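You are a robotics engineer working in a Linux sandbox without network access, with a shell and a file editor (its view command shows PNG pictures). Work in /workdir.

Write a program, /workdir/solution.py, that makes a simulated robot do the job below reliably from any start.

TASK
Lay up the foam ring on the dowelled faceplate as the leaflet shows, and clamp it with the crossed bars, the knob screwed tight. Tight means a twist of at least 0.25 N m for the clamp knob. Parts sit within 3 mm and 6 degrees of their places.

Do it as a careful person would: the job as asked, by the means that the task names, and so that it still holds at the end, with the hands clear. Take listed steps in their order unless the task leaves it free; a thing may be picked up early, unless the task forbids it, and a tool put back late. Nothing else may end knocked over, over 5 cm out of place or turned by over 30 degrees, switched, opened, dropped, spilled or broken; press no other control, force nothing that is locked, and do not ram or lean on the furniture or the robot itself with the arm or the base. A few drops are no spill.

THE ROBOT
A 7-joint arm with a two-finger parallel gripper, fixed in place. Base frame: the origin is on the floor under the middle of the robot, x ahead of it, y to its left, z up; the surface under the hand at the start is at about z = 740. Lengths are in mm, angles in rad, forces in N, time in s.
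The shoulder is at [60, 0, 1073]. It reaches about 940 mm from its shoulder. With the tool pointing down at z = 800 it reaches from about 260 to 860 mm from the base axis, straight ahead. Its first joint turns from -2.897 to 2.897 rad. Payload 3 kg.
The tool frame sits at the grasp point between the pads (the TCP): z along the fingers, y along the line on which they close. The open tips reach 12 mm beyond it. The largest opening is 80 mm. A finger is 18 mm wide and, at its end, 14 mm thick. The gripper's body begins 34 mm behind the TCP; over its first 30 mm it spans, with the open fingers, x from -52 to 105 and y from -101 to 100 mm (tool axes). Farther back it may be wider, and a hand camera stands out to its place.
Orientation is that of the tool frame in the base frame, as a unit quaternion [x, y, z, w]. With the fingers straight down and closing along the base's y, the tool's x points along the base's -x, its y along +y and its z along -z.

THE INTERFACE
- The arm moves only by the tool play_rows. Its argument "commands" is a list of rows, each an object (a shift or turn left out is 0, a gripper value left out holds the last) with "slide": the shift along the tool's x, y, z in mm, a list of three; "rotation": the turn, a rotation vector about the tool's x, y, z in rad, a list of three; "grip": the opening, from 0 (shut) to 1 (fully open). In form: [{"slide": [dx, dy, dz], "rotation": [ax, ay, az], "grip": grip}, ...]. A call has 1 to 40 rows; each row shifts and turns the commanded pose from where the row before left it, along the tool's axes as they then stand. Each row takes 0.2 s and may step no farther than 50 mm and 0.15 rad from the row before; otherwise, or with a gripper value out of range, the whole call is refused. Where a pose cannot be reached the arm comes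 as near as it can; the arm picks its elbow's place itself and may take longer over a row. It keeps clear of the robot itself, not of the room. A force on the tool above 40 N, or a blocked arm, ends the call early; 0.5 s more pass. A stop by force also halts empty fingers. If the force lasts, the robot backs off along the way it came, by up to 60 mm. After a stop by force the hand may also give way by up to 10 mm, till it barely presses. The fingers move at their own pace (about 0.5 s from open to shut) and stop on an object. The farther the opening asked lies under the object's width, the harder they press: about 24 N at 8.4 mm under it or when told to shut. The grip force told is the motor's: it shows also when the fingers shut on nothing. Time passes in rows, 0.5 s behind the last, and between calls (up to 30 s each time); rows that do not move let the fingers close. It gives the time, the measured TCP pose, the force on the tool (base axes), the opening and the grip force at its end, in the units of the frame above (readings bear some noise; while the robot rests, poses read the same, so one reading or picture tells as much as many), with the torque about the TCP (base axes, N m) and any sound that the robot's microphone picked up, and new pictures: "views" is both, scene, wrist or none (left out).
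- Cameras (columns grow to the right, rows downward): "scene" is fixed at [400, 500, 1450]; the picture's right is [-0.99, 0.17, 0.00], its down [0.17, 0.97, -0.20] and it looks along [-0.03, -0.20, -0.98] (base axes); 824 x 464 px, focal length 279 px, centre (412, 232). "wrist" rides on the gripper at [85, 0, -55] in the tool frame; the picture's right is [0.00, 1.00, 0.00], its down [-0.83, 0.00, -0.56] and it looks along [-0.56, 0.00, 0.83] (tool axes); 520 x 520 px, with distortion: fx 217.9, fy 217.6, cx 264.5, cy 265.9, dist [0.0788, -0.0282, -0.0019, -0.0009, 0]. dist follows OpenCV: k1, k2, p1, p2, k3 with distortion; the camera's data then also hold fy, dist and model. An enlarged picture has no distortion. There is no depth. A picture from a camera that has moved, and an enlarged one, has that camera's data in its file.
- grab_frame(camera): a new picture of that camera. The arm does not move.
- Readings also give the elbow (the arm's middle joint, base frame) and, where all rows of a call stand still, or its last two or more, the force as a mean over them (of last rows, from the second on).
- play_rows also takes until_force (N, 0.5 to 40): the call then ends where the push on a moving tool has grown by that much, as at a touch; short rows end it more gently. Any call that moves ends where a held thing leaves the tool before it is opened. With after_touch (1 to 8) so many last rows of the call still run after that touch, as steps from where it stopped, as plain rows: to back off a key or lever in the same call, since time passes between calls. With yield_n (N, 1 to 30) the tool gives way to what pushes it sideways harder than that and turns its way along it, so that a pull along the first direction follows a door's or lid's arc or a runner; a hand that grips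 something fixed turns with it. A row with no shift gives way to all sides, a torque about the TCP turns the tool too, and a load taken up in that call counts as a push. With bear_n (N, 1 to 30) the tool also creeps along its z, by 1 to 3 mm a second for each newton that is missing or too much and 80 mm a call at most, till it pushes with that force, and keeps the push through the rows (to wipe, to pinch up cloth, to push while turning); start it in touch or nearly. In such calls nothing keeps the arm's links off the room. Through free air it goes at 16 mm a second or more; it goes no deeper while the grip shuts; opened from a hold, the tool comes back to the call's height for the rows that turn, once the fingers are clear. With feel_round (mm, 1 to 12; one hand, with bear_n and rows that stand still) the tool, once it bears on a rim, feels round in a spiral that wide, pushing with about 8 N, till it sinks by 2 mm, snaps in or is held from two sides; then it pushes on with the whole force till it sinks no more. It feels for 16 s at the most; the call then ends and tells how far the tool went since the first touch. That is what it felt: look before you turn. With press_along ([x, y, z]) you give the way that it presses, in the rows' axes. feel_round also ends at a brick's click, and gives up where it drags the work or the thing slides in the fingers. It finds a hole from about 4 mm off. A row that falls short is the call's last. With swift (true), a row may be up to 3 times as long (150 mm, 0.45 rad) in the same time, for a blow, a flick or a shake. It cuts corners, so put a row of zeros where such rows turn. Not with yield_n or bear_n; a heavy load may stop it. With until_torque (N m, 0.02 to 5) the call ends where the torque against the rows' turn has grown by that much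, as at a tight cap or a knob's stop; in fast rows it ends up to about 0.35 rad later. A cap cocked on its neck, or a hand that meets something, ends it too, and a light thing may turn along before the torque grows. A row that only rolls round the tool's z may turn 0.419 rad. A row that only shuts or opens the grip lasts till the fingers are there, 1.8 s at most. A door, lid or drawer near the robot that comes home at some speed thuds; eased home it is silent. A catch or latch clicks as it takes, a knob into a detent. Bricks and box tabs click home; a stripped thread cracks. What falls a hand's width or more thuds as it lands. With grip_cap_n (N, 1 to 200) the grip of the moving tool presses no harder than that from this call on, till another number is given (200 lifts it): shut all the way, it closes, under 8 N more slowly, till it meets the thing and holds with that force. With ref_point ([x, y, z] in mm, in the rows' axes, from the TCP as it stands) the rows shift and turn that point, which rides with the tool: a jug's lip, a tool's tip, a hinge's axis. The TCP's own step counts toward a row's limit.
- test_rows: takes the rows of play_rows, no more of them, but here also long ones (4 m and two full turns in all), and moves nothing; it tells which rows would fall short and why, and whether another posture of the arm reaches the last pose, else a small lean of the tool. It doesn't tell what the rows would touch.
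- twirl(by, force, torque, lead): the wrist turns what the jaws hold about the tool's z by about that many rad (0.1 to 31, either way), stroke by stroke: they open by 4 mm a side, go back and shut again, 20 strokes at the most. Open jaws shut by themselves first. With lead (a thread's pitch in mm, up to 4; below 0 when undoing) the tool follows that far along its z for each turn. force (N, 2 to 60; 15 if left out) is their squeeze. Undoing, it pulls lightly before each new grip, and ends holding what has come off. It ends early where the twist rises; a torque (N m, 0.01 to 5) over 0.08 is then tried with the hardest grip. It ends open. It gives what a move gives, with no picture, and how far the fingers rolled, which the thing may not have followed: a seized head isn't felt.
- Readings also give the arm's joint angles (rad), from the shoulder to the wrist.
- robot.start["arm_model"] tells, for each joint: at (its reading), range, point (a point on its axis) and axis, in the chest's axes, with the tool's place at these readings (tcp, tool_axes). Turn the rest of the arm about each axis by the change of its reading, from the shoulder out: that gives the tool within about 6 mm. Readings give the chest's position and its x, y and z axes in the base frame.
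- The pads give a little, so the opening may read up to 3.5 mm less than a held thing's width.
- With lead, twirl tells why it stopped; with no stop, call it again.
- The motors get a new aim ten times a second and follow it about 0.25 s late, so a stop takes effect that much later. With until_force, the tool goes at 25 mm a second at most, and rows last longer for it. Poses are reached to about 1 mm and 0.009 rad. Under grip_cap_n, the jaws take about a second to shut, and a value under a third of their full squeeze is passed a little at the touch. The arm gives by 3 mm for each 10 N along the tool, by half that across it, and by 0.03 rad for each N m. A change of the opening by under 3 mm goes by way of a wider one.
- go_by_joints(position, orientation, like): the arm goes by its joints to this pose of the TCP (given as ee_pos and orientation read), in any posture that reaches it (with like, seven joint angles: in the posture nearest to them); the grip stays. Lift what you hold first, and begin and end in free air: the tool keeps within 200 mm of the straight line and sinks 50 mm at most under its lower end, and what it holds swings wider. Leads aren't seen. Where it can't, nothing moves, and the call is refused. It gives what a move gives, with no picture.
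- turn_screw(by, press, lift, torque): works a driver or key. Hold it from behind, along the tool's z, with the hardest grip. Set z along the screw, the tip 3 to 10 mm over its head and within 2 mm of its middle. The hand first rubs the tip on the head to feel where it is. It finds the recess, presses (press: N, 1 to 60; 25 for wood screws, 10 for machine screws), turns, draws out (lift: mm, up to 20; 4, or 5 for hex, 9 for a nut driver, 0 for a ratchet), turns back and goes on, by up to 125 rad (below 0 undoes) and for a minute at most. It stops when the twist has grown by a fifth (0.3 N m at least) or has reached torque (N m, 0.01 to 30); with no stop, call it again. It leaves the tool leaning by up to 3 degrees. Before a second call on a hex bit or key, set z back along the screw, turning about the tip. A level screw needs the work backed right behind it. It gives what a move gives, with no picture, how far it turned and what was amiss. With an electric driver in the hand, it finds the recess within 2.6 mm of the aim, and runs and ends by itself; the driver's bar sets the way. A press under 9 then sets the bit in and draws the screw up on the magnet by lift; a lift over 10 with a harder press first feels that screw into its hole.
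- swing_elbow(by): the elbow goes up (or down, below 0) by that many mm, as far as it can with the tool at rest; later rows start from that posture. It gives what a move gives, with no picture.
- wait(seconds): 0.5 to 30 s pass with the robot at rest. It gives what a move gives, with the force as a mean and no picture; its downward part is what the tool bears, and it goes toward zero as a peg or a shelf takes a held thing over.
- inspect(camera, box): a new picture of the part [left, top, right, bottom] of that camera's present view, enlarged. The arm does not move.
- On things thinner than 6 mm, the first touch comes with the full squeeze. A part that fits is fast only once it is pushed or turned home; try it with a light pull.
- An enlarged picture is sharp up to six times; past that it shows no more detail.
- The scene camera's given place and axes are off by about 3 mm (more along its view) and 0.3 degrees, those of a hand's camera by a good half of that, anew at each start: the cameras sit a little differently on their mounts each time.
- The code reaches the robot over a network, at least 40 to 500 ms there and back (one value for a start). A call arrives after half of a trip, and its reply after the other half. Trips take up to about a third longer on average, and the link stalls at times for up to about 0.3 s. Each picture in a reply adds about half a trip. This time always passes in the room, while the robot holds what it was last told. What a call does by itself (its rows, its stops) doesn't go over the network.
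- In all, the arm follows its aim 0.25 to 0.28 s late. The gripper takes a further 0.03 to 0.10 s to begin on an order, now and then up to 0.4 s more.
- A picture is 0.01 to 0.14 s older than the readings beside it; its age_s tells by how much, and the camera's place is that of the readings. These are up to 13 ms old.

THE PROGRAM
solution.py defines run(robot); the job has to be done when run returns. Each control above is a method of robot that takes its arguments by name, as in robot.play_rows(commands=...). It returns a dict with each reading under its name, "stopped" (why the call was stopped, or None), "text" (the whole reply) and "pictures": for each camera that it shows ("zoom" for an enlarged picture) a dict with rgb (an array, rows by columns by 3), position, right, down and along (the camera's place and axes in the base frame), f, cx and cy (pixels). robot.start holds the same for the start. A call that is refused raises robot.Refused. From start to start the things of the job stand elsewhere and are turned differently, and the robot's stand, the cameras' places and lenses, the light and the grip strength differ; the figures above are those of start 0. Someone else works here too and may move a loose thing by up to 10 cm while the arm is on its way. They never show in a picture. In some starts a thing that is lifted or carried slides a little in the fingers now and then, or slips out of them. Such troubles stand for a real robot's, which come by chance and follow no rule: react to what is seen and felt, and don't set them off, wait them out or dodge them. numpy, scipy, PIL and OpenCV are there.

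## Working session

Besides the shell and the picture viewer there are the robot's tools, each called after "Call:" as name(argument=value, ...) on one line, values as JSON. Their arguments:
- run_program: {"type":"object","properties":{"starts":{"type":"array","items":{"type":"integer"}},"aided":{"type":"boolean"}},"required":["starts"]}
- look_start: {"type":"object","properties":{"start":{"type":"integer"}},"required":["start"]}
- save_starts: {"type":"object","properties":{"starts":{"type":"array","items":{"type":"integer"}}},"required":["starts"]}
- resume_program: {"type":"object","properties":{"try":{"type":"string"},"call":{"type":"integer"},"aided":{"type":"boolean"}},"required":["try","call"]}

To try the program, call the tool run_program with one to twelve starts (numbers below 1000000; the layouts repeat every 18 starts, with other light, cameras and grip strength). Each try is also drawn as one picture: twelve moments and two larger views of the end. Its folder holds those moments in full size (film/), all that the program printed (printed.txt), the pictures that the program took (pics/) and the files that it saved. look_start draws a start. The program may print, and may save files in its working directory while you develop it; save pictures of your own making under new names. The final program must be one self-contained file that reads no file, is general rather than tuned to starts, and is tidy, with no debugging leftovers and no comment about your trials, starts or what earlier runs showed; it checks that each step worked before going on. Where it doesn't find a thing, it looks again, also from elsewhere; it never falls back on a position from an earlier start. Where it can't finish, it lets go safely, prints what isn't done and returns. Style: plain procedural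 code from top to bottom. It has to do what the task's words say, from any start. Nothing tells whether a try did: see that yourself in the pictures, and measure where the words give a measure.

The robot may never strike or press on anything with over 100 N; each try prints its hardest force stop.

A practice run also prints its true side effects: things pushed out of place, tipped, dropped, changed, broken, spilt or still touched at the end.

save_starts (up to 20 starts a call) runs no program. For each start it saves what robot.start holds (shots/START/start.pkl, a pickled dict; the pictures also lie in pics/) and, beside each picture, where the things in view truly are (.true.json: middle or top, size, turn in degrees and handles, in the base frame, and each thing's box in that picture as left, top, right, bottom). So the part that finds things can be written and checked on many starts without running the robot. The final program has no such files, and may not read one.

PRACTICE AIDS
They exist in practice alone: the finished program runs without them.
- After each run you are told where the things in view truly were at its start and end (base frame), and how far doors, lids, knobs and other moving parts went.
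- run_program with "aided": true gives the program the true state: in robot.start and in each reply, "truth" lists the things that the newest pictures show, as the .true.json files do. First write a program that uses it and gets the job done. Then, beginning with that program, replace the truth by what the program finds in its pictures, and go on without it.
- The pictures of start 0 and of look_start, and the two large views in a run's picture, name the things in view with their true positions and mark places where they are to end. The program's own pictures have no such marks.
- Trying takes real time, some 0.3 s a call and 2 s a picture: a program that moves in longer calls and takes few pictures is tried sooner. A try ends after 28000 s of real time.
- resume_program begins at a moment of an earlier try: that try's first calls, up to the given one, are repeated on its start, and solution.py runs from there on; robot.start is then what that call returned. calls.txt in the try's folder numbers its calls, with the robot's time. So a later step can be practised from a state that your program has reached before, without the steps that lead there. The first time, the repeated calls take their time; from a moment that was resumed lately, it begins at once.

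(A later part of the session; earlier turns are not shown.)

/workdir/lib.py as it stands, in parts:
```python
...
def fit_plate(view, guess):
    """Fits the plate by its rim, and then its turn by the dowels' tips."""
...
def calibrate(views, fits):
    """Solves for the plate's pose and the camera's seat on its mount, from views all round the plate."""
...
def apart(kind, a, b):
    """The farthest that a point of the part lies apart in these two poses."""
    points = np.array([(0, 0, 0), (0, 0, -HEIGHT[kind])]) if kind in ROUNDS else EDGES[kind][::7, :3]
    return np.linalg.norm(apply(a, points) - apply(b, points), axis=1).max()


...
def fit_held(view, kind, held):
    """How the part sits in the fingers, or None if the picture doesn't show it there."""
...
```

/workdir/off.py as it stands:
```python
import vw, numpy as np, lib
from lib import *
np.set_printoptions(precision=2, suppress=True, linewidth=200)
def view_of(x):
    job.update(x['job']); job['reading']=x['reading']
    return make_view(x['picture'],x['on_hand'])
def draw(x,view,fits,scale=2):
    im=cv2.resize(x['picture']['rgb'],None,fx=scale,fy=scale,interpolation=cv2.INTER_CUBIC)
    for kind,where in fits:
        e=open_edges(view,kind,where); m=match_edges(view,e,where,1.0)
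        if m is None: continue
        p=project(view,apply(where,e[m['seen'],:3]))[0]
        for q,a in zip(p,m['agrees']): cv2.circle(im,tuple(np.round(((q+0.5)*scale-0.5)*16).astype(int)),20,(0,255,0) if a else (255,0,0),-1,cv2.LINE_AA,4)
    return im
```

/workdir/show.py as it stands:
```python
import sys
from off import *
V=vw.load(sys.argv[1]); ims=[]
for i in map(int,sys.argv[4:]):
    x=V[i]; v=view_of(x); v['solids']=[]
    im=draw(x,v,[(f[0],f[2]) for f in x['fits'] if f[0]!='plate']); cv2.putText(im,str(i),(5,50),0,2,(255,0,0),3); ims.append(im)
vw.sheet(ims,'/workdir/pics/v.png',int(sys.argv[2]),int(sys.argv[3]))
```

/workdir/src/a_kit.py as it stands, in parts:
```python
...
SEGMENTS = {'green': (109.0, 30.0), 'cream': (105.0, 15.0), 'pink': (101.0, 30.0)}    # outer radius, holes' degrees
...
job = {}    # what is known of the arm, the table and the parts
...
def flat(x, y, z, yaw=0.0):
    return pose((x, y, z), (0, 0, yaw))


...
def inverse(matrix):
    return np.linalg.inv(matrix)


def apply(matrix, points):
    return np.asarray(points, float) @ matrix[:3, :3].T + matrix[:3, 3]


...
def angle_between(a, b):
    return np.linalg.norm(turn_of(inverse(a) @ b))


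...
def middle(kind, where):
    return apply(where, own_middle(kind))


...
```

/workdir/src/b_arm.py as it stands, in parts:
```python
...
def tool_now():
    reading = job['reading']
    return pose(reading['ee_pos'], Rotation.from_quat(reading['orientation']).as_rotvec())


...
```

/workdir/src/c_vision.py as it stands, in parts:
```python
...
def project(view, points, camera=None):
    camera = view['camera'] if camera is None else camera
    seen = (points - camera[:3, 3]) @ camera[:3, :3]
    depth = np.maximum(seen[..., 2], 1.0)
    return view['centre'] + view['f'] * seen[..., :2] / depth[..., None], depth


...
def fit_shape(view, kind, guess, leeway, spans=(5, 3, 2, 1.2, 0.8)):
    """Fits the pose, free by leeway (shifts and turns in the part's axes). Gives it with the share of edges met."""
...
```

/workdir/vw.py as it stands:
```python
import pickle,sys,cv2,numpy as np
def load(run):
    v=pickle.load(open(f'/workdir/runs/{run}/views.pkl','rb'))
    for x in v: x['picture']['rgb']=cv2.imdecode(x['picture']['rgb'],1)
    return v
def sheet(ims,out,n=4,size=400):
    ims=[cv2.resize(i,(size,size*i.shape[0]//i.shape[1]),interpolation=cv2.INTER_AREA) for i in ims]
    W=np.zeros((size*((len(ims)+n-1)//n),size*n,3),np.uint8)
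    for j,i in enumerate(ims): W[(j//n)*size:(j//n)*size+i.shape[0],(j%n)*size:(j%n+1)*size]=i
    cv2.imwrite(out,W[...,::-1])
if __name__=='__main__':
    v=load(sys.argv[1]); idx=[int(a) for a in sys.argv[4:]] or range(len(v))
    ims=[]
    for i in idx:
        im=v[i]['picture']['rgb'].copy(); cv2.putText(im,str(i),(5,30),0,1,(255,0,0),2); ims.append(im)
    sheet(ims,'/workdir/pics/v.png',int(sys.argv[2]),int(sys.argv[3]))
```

```bash
cd /workdir; grep -B3 -A4 UNSEEN runs/024_start8/log.txt | grep -E "fit seen|VIEW" | cut -c1-150 | head -16; echo; awk '$1>=318 && $1<=440' runs/024_start6/log.txt | grep -v -E "creep True|VIEW|plate_in_place" | cut -c1-160
```

```text
  60  128.5 VIEW 16 seen_on_seat
  60  128.5   fit seen_on_seat green met 0.86 [-0.17  0.47  2.96] [ 0.37 -0.9  -0.37] at [364.52 365.67 789.34]
  63  132.9 VIEW 17 seen_on_seat
  63  132.9   fit seen_on_seat green met 0.87 [-0.59  0.01  2.26] [-0.3  -1.34  0.04] at [365.15 365.7  788.64]
  81  164.3 VIEW 20 seen_on_seat
  81  164.3   fit seen_on_seat green met 0.84 [-0.26  0.62  2.98] [ 1.83 -0.97 -0.04] at [365.47 253.91 789.36]
  84  170.2 VIEW 21 seen_on_seat
  84  170.2   fit seen_on_seat green met 0.85 [-0.17  0.26  1.4 ] [ 0.67 -0.85  0.65] at [365.15 254.09 787.77]
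 102  198.8 VIEW 24 seen_on_seat
 102  198.8   fit seen_on_seat green met 0.90 [-0.22  0.35  2.42] [ 1.01 -0.02 -0.7 ] at [476.29 366.32 788.8 ]
 105  204.6 VIEW 25 seen_on_seat
 105  204.6   fit seen_on_seat green met 0.83 [ 0.31 -0.5   0.15] [ 0.42 -1.39 -0.76] at [477.26 366.09 786.52]
 126  235.3 VIEW 28 seen_on_seat
 126  235.3   fit seen_on_seat green met 0.82 [0.24 0.02 1.82] [-1.35 -0.78  0.32] at [476.98 254.11 788.2 ]
 129  239.4 VIEW 29 seen_on_seat
 129  239.4   fit seen_on_seat green met 0.86 [ 0.8   0.91 -0.89] [-0.53 -0.06 -0.4 ] at [478.02 254.35 785.49]

 319  533.7 set_grip 0.0 -> 33.2
 319  533.7 pick blue True lean 0.00 turn 1.28 r 521
 322  539.7   fit fit_held blue met 0.85 [-0.56 -0.01 -1.39] [-0.58  0.33  0.76] at [ 447.54 -149.21  918.89]
 328  550.1 creep False z 866.3 err [-0.52  0.16  8.94] rot [ 2.58  1.09 -2.65] F [0.6, 0.0, 0.7]
 329  551.4 creep False z 865.4 err [0.3  0.   8.04] rot [-2.62 -1.07  0.04] F [-0.5, 0.1, -0.2]
 329  551.4 lower_onto_pins False entry 894.4 z 865.4 err [0.43 0.02 8.54] rot [ 2.88 10.28  0.44] F [-0.5, 0.1, -0.2]
 332  554.4   fit fit_held blue met 0.84 [-0.33 -0.11 -0.  ] [-0.31  0.14 -0.03] at [ 445.31 -147.62  920.32]
 338  564.0 creep False z 874.4 err [-0.12 -0.84 17.08] rot [ 2.62  1.07 -0.03] F [1.7, 0.2, 1.9]
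 339  565.4 creep False z 874.1 err [ 0.    0.3  16.83] rot [ 3.39  2.91 -0.04] F [0.7, 0.3, 0.9]
 339  565.4 lower_onto_pins False entry 894.3 z 874.1 err [-0.08 -0.85 17.33] rot [ 6.81  4.05 -0.12] F [0.7, 0.3, 0.9]
 342  568.2   fit fit_held blue met 0.87 [-0.12  0.12  0.18] [ 0.68 -0.43 -0.12] at [ 444.8  -147.19  919.53]
 347  577.1 creep False z 876.4 err [-0.43 -0.1  18.7 ] rot [-0. -0. -0.] F [0.1, 0.6, 0.2]
 348  579.4 creep False z 866.4 err [ 1.2  -0.2   9.02] rot [-0. -0. -0.] F [0.3, -0.4, 1.5]
 349  580.8 creep False z 866.3 err [-0.1   0.    8.92] rot [-0. -0. -0.] F [0.3, 0.1, 0.4]
 349  580.8 lower_onto_pins False entry 894.4 z 866.3 err [ 0.67 -0.18  9.42] rot [ 2.34 -1.18  4.14] F [0.3, 0.1, 0.4]
 352  583.9   fit fit_held blue met 0.86 [ 0.38 -0.03 -0.02] [-0.   -0.08 -0.1 ] at [ 445.24 -146.62  919.8 ]
 356  590.0 creep False z 892.2 err [-0.06  0.18  2.15] rot [-0.01 -0.   -1.85] F [0.3, 0.3, -1.0]
 357  592.7 creep False z 876.7 err [ 1.1   0.2  19.24] rot [-7.87 -3.22 -6.28] F [2.6, -3.5, -0.1]
 358  594.8 creep False z 866.7 err [-0.4  -0.4   9.24] rot [-0.01 -0.   -2.62] F [3.9, -0.8, -0.5]
 359  596.2 creep False z 866.9 err [0.   0.   9.44] rot [-0. -0. -0.] F [4.7, -2.9, 0.6]
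 359  596.2 lower_onto_pins False entry 894.5 z 866.9 err [ 0.58 -0.14  9.94] rot [-5.31 -5.31 -8.33] F [4.7, -2.9, 0.6]
 362  599.2   fit fit_held blue met 0.86 [-0.55 -0.17  0.27] [ 0.1   0.08 -0.  ] at [ 444.7  -148.34  919.19]
 366  605.3 creep False z 892.0 err [ 0.34 -0.1   2.69] rot [-0.  0. -0.] F [0.9, -1.1, 0.4]
 367  609.2 creep False z 866.4 err [ 0.1  -0.8   9.26] rot [-3.38 -2.91  1.86] F [2.3, -3.5, 1.7]
 368  610.5 creep False z 866.4 err [0.1  0.   9.26] rot [ 2.61  1.07 -1.86] F [0.9, 0.0, 2.0]
 368  610.5 lower_onto_pins False entry 894.1 z 866.4 err [ 0.39 -1.1   9.76] rot [-0.01  2.57 -5.8 ] F [0.9, 0.0, 2.0]
 371  613.5   fit fit_held blue met 0.87 [ 0.49 -0.15 -0.22] [ 0.12  0.02 -0.1 ] at [ 443.77 -146.99  919.44]
 381  627.9 lower_onto_pins True entry 894.3 z 858.2 err [ 0.2  -0.    1.36] rot [-8.51 -1.97  0.69] F [-0.4, 0.1, -1.2]
 382  629.0 set_grip 42.0 -> 42.2
 385  631.2   fit seen_on_seat blue met 0.85 [0.19 0.56 0.63] [-0.77 -0.01  0.13] at [ 444.95 -148.23  856.59]
 385  631.2 do_step blue True ==========
 387  635.3   fit look_closely washer met 0.98 [-0.5  -1.03  0.  ] [0. 0. 0.] at [ 618.67 -242.22  749.96]
 391  641.3 set_grip 0.0 -> 30.7
 391  641.3 pick washer True lean 0.00 turn 0.67 r 609
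 394  645.5   fit fit_held washer met 0.88 [ 1.51  0.8  -1.22] [ 0.82  0.15 -0.  ] at [ 446.59 -147.11  917.24]
 398  651.7 creep False z 896.3 err [ 0.31 -0.85  3.81] rot [0.   0.01 1.98] F [0.8, 0.1, -0.4]
 399  652.8 creep False z 896.2 err [ 0.    0.1  25.37] rot [ 0.  0. -0.] F [-1.4, 0.4, 1.7]
 399  652.8 lower_onto_pins False entry 897.8 z 896.2 err [ 0.12 -0.71 25.87] rot [ 0.46  0.78 -0.04] F [-1.4, 0.4, 1.7]
 402  655.3   fit fit_held washer met 0.94 [ 0.69 -0.02 -0.43] [ 0.33 -1.52  0.  ] at [ 445.6  -147.9   918.89]
 407  662.0 creep False z 896.4 err [-0.06 -0.03  3.32] rot [ 0. -0. -0.] F [-0.1, -0.5, 0.0]
 408  663.2 creep False z 896.4 err [ 0.1   0.   25.08] rot [ 0. -0. -0.] F [-0.2, 0.2, 2.3]
 408  663.2 lower_onto_pins False entry 898.3 z 896.4 err [-0.11  0.05 25.58] rot [-2.96 -2.68 -4.02] F [-0.2, 0.2, 2.3]
 411  665.8   fit fit_held washer met 0.94 [-0.07  0.14 -0.43] [-0.07 -0.11 -0.  ] at [ 445.47 -148.28  918.6 ]
 415  672.3 creep False z 895.3 err [0.65 0.04 1.52] rot [-0.  0.  0.] F [0.6, 0.8, -0.6]
 416  675.3 lower_onto_pins True entry 898.8 z 872.8 err [ 0.8  -0.11  1.55] rot [ 0.74 -9.97  1.88] F [4.7, 2.4, 0.8]
 417  677.1 set_grip 40.0 -> 39.8
 420  679.4   fit seen_on_seat washer met 0.80 [-0.28 -0.37 -0.11] [-0.4  -1.59  0.  ] at [ 445.2  -148.34  865.84]
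 420  679.4 do_step washer True ==========
 422  684.1   fit look_closely knob met 0.93 [0.   0.78 0.  ] [0. 0. 0.] at [ 550.01 -375.16  767.96]
 426  690.6 set_grip 0.0 -> 42.2
 426  690.6 pick knob True lean 0.00 turn -0.39 r 617
 429  696.2   fit fit_held knob met 0.94 [ 1.61 -1.76  0.22] [ 0.47  1.04 -0.  ] at [ 447.58 -146.92  936.07]
 432  706.2 creep False z 761.5 err [ 0.04 -0.15  2.37] rot [ 0.14  4.29 -1.71] F [0.4, 1.3, 0.6]
 433  707.5 set_grip 52.0 -> 52.2
 435  709.8 put_back PUT BACK
 440  715.7 update_parts missing ['knob'] n 0
```

```bash
cd /workdir; grep -h calibrate runs/02[14]_*/log.txt | cut -c13-; awk '$1>=318 && $1<=440' runs/024_start6/log.txt | grep -E "VIEW|plate_in_place|fit_held" | cut -c1-160 | tail -24; python3 show.py 024_start6 3 520 $(awk '$1>=318 && $1<=440' runs/024_start6/log.txt | grep "VIEW.*bring" | awk '{print $4}' | sed -n '1p;6p;7p;8p;9p;10p')
```

```text
calibrate met 0.88 plate [360.07 445.32 761.48] yaw 45.04 mount [ 0.56  1.1  -2.47] [-0.51  3.76 -0.65]
calibrate met 0.97 plate [ 516.72 -149.1   762.17] yaw -44.99 mount [-0.39  1.54 -0.5 ] [0.59 0.53 1.34]
calibrate met 0.96 plate [369.65 309.39 761.18] yaw -0.02 mount [-1.97 -0.58 -0.6 ] [-0.04  2.11 -0.6 ]
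calibrate met 0.92 plate [470.11 210.52 761.33] yaw 0.03 mount [-0.84  1.03  4.88] [0.77 2.24 0.47]
calibrate met 0.92 plate [ 445.52 -147.99  761.13] yaw 44.97 mount [-0.32 -1.32  1.1 ] [ 0.07 -0.6  -2.67]
calibrate met 0.93 plate [419.86 260.41 761.47] yaw -0.04 mount [-0.21 -0.04  3.08] [-2.09  1.48  1.31]
calibrate met 0.97 plate [ 516.54 -149.04  761.78] yaw -44.95 mount [-0.4   1.22 -0.24] [0.25 0.78 0.42]
calibrate met 0.91 plate [470.13 210.52 761.3 ] yaw 0.02 mount [-0.85  1.    4.87] [0.91 2.23 0.46]
calibrate met 0.93 plate [ 445.48 -147.96  760.96] yaw 45.00 mount [-0.36 -1.38  1.22] [ 0.22 -0.28 -2.92]
calibrate met 0.92 plate [419.88 260.38 761.48] yaw -0.02 mount [-0.27 -0.04  3.06] [-2.08  1.66  1.08]
calibrate met 0.90 plate [420.77 310.19 761.38] yaw 0.06 mount [-0.94 -0.37 -3.28] [1.41 0.74 1.37]
calibrate met 0.90 plate [502.53 303.32 760.92] yaw -45.02 mount [ 0.34 -1.24 -0.23] [-2.48 -2.41 -0.51]
 362  599.2   fit plate_in_place plate met 0.65 [0.1  0.06 0.  ] [0.   0.   0.08] at [ 445.59 -147.99  760.96]
 371  613.5 VIEW 63 bring_onto_pins
 371  613.5   fit fit_held blue met 0.87 [ 0.49 -0.15 -0.22] [ 0.12  0.02 -0.1 ] at [ 443.77 -146.99  919.44]
 371  613.5   fit plate_in_place plate met 0.63 [-0.34 -0.08  0.  ] [0.   0.   0.01] at [ 445.18 -147.79  760.96]
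 385  631.2 VIEW 64 seen_on_seat
 385  631.2   fit plate_in_place plate met 0.83 [0.05 0.08 0.  ] [0.   0.   0.09] at [ 445.57 -147.95  760.96]
 387  635.3 VIEW 65 look_closely
 394  645.5 VIEW 66 bring_onto_pins
 394  645.5   fit fit_held washer met 0.88 [ 1.51  0.8  -1.22] [ 0.82  0.15 -0.  ] at [ 446.59 -147.11  917.24]
 394  645.5   fit plate_in_place plate met 0.84 [0.16 0.05 0.  ] [ 0.    0.   -0.01] at [ 445.63 -148.04  760.96]
 402  655.3 VIEW 67 bring_onto_pins
 402  655.3   fit fit_held washer met 0.94 [ 0.69 -0.02 -0.43] [ 0.33 -1.52  0.  ] at [ 445.6  -147.9   918.89]
 402  655.3   fit plate_in_place plate met 0.87 [ 0.28 -0.06  0.  ] [ 0.    0.   -0.13] at [ 445.63 -148.21  760.96]
 411  665.8 VIEW 68 bring_onto_pins
 411  665.8   fit fit_held washer met 0.94 [-0.07  0.14 -0.43] [-0.07 -0.11 -0.  ] at [ 445.47 -148.28  918.6 ]
 411  665.8   fit plate_in_place plate met 0.84 [0.04 0.02 0.  ] [ 0.    0.   -0.02] at [ 445.52 -147.98  760.96]
 420  679.4 VIEW 69 seen_on_seat
 420  679.4   fit plate_in_place plate met 0.70 [-0.02  0.22  0.  ] [0.   0.   0.06] at [ 445.62 -147.79  760.96]
 422  684.1 VIEW 70 look_closely
 429  696.2 VIEW 71 bring_onto_pins
 429  696.2   fit fit_held knob met 0.94 [ 1.61 -1.76  0.22] [ 0.47  1.04 -0.  ] at [ 447.58 -146.92  936.07]
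 429  696.2   fit plate_in_place plate met 0.83 [ 0.12 -0.12  0.  ] [0.   0.   0.16] at [ 445.48 -148.14  760.96]
 438  714.2 VIEW 72 look_over
 440  715.7 VIEW 73 look_over
```

View /workdir/pics/v.png

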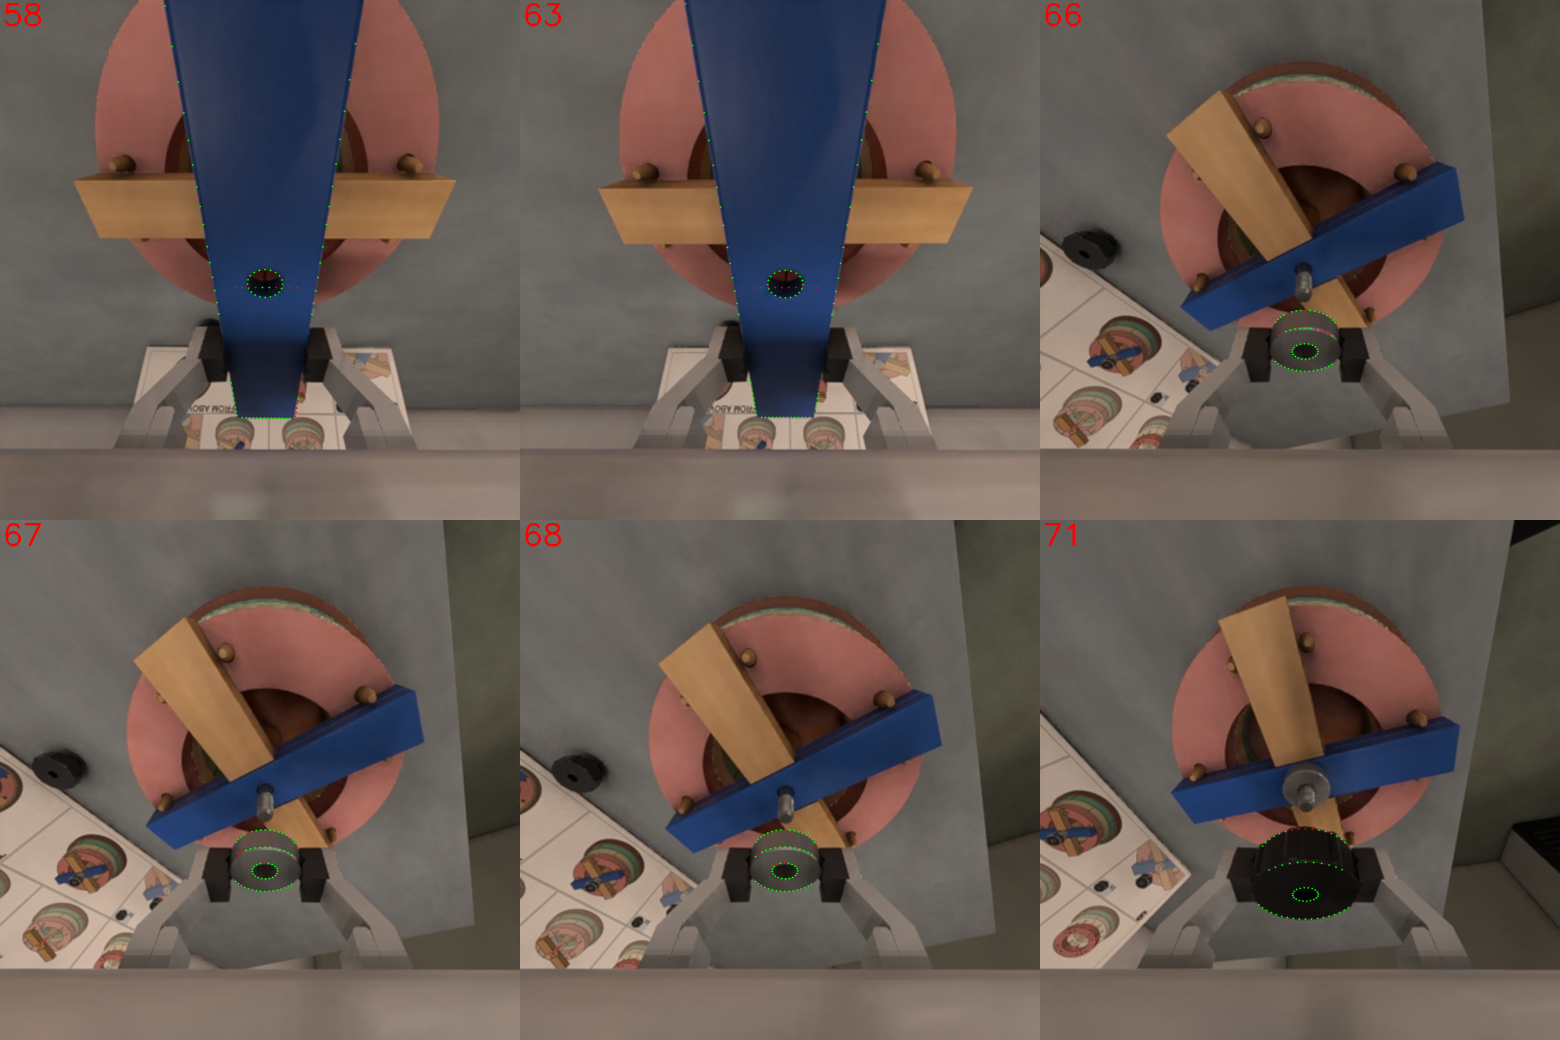

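```bash
cd /workdir; cat > t3.py <<'EOF'
import sys
from off import *
mode=sys.argv[1]
T=dict(log20=lambda r: np.log(r+20), log100=lambda r: 1.7*np.log(r+100), lin=lambda r: r/110, g2=lambda r:(r/110)**2/2)[mode]
def V_(x):
    v=view_of(x)
    s=cv2.GaussianBlur(T(x['picture']['rgb'].astype(np.float32)),(0,0),0.8)
    v['dx'],v['dy']=cv2.Sobel(s,cv2.CV_32F,1,0)/8,cv2.Sobel(s,cv2.CV_32F,0,1)/8
    v['noise']=max(0.003,float(np.median(np.linalg.norm(v['dx'],axis=2))))
    return v
for r in ['024_start5','024_start6','024_start7','024_start2','024_start8','021_start1','021_start3']:
    V=vw.load(r)
    C=[x for x in V if x['by'] in('measure_plate','view_plate')][:7]
    P=[x for x in V if x['by']=='look_closely'][0]['job']['plate']
    views=[V_(x) for x in C]
    fits=[fit_plate(v,P)[0] for v in views]
    m=calibrate(views,fits); mount=job['mount']; plate=job['plate']
    plate=min([plate@flat(0,0,0,q*np.pi/2) for q in range(4)],key=lambda p:angle_between(p,P))
    res={}; held={}
    first=True
    for x in V:
        if x['by'] not in('seen_on_seat','bring_onto_pins'): continue
        x['job']['mount']=mount; old=x['job']['plate']; x['job']['plate']=plate
        v=V_(x)
        if x['by']=='seen_on_seat':
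            kind,guess=x['fits'][-1][:2]; guess=plate@inverse(old)@guess
            w,met=fit_shape(v,kind,guess,(0.7,0.7,2,.015,.015,.015),(3,2,1.2,.8))
            d=middle(kind,w)-middle(kind,guess)
            if met>0.6 and abs(d[2])<6: res.setdefault(kind,[]).append((d[2],met))
        elif 'held' in x:
            kind,h0,h1=x['held']
            if kind in held and kind not in SEGMENTS: continue
            h=fit_held(v,kind,h0)
            if h is not None and apart(kind,h,h0)<4: held.setdefault(kind,[]).append(middle(kind,h)-middle(kind,h0))
    print(r[4:],'m %.2f z %.1f'%(m,plate[2,3]),mount[:3,3].round(1),'seat',' '.join('%s %.1f/%.2f'%(k[:2],*np.median(a,0)) for k,a in res.items()))
    print('       held x,z',' '.join('%s %.1f,%.1f'%(k[:2],*np.median(a,0)[[0,2]]) for k,a in held.items()))
EOF
for m in log20 lin; do (echo $m; python3 t3.py $m) > /tmp/$m.txt 2>&1 & done; wait; cat /tmp/log20.txt /tmp/lin.txt
```

```text
log20
start5 m 0.91 z 761.3 [-0.8  1.   4.9] seat pr -0.1/0.69 gr 1.4/0.90 cr 1.3/0.90 pi 0.8/0.88 pl -0.6/0.92 bl -0.1/0.91 wa -0.2/0.80 kn -1.2/0.85
       held x,z pr -2.7,1.0 gr -0.1,-0.1 cr -0.7,0.2 pi -0.5,0.0 pl -0.8,0.8 bl -0.9,1.5 wa -2.6,0.8 kn -2.3,0.7
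start6 m 0.93 z 761.0 [-0.4 -1.4  1.2] seat pr 1.0/0.81 gr 1.7/0.89 cr 1.7/0.92 pi 0.7/0.89 pl -0.2/0.96 bl 0.7/0.84 wa -0.1/0.80 kn -1.4/0.75
       held x,z pr -2.2,0.7 gr 0.4,-0.0 cr 0.1,-0.2 pi -0.5,0.3 pl -0.6,0.7 bl -0.6,1.3 wa -2.3,1.8 kn -2.3,-0.3
start7 m 0.92 z 761.5 [-0.3 -0.   3.1] seat pr 0.3/0.78 gr 1.3/0.90 cr 0.8/0.90 pi 0.5/0.91 pl -0.6/0.95 bl 0.1/0.87 wa -0.2/0.89 kn -0.9/0.84
       held x,z pr -0.6,0.6 gr -0.2,0.3 cr 0.3,0.2 pi 0.2,0.0 pl -0.5,1.2 bl 0.2,0.2 wa -2.8,1.8 kn -1.0,0.9
start2 m 0.97 z 761.8 [-0.4  1.2 -0.2] seat pr 1.0/0.71 gr 0.8/0.90 cr 0.8/0.93 pi 0.3/0.90 pl -0.3/0.94 bl -0.4/0.89 wa -0.5/0.84 kn -1.0/0.85
       held x,z pr 0.3,0.7 gr 0.2,0.3 cr 0.4,0.2 pi -0.1,0.3 pl -0.1,0.1 bl 0.2,0.0 wa -0.6,0.4 kn -0.0,0.4
start8 m 0.90 z 761.4 [-0.9 -0.4 -3.3] seat pr 0.6/0.75 gr 2.0/0.85 cr 1.9/0.89 pi 0.6/0.85 pl 0.9/0.92 bl 0.9/0.85 wa 0.1/0.74 kn -1.8/0.76
       held x,z pr -3.7,1.3 gr 0.3,0.2 cr -0.3,-0.1 pi 0.5,0.2 pl -1.9,0.6 bl -2.8,1.2 wa -1.6,1.2 kn -1.6,0.9
start1 m 0.89 z 761.5 [ 0.6  1.1 -2.5] seat pr 0.8/0.88 gr 1.7/0.90 cr 1.3/0.92 pi 0.4/0.88 pl -0.5/0.92 bl 0.3/0.90 wa -0.2/0.82 kn -0.9/0.85
       held x,z pr -3.0,1.1 gr -1.3,-0.0 cr 0.7,0.1 pi -0.4,0.1 pl -0.4,1.2 bl -1.3,1.9 wa -2.5,1.4 kn -2.0,1.0
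start3 m 0.96 z 761.2 [-2.  -0.6 -0.6] seat pr -0.5/0.76 gr 0.9/0.92 cr 1.3/0.92 pi 0.3/0.91 pl 0.5/0.95 bl 0.1/0.93 wa -0.5/0.83 kn -1.5/0.81
       held x,z pr -1.2,0.8 gr -0.7,0.2 cr -0.2,0.1 pi -0.2,0.5 pl 0.5,1.6 bl -1.1,0.6 wa -0.7,0.5 kn -1.0,0.4
lin
start5 m 0.92 z 761.4 [-0.9  1.1  4.9] seat pr -0.2/0.67 gr 1.0/0.90 cr 0.9/0.92 pi 0.5/0.90 pl -0.7/0.93 bl -0.9/0.93 wa -0.3/0.78 kn -1.0/0.87
       held x,z pr -1.0,0.4 gr -0.1,-0.0 cr -0.7,0.2 pi -0.5,0.0 pl -0.9,0.7 bl -0.7,1.2 wa -2.8,1.0 kn -1.9,0.4
start6 m 0.93 z 761.1 [-0.4 -1.3  1.1] seat pr 1.0/0.81 gr 1.3/0.89 cr 1.2/0.92 pi 0.4/0.90 pl -0.2/0.96 bl -0.4/0.91 wa -0.5/0.84 kn -0.6/0.78
       held x,z pr -0.2,0.1 gr 0.4,-0.1 cr -0.1,-0.2 pi -0.5,0.2 pl -0.6,0.5 bl -0.4,1.0 wa -2.1,1.6 kn -2.0,-0.2
start7 m 0.94 z 761.6 [-0.2  0.   3. ] seat pr 0.4/0.74 gr 0.8/0.89 cr 0.5/0.90 pi 0.4/0.91 pl -0.8/0.95 bl -0.9/0.88 wa -0.3/0.89 kn -0.7/0.85
       held x,z pr -0.6,0.5 gr -0.3,0.3 cr 0.3,0.1 pi 0.2,-0.0 pl -0.3,1.1 bl 0.4,-0.0 wa -2.7,1.7 kn -0.5,0.6
start2 m 0.98 z 761.8 [-0.4  1.2 -0.2] seat pr 1.1/0.68 gr 0.6/0.89 cr 0.7/0.92 pi 0.3/0.91 pl -0.4/0.94 bl -0.6/0.90 wa -0.4/0.83 kn -0.9/0.85
       held x,z pr 0.2,0.7 gr 0.2,0.3 cr 0.3,0.2 pi -0.1,0.3 pl -0.1,0.1 bl 0.2,-0.0 wa -0.6,0.4 kn -0.1,0.5
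start8 m 0.92 z 761.4 [-0.9 -0.3 -3.3] seat pr 0.3/0.71 gr 1.3/0.88 cr 1.3/0.91 pi 0.4/0.88 pl 0.8/0.93 bl -0.2/0.88 wa -0.5/0.72 kn -1.2/0.79
       held x,z pr -2.7,0.8 gr 0.2,0.0 cr -0.3,0.0 pi 0.9,0.0 pl -1.8,0.4 bl -2.5,0.9 wa -1.4,1.0 kn -1.2,0.6
start1 m 0.89 z 761.5 [ 0.6  1.2 -2.5] seat pr 0.6/0.87 gr 1.1/0.89 cr 1.1/0.92 pi 0.2/0.89 pl -0.7/0.93 bl -0.4/0.89 wa -0.5/0.83 kn -0.5/0.82
       held x,z pr -2.9,1.0 gr -1.3,0.0 cr 0.7,0.1 pi -0.4,0.1 pl -0.5,1.2 bl -1.1,1.7 wa -2.5,1.4 kn -1.8,0.7
start3 m 0.96 z 761.2 [-2.  -0.5 -0.7] seat pr -0.5/0.75 gr 0.6/0.91 cr 1.0/0.93 pi 0.2/0.91 pl 0.5/0.95 bl -0.6/0.92 wa -0.6/0.79 kn -0.9/0.81
       held x,z pr -1.2,0.5 gr -0.7,0.2 cr -0.2,0.1 pi -0.1,0.3 pl 0.5,1.6 bl -1.0,0.4 wa -0.7,0.4 kn -0.8,0.2
```

```bash
cd /workdir; cat > t4.py <<'EOF'
from off import *
ims=[]
for r in ['024_start6','024_start7','024_start2']:
    V=vw.load(r)
    x=[x for x in V if 'held' in x and x['held'][0]=='washer'][0]
    v=view_of(x); v['solids']=[]
    for h in x['held'][1:]:
        w=tool_now()@h
        im=draw(x,v,[('washer',w)],5)
        c=(project(v,apply(w,(0,0,-5))[None])[0][0]*5).astype(int)
        ims.append(im[c[1]-250:c[1]+250,c[0]-250:c[0]+250])
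cv2.imwrite('pics/v.png',np.vstack([np.hstack(ims[0::2]),np.hstack(ims[1::2])])[...,::-1])
EOF
python3 t4.py
```

```text
(no output)
```

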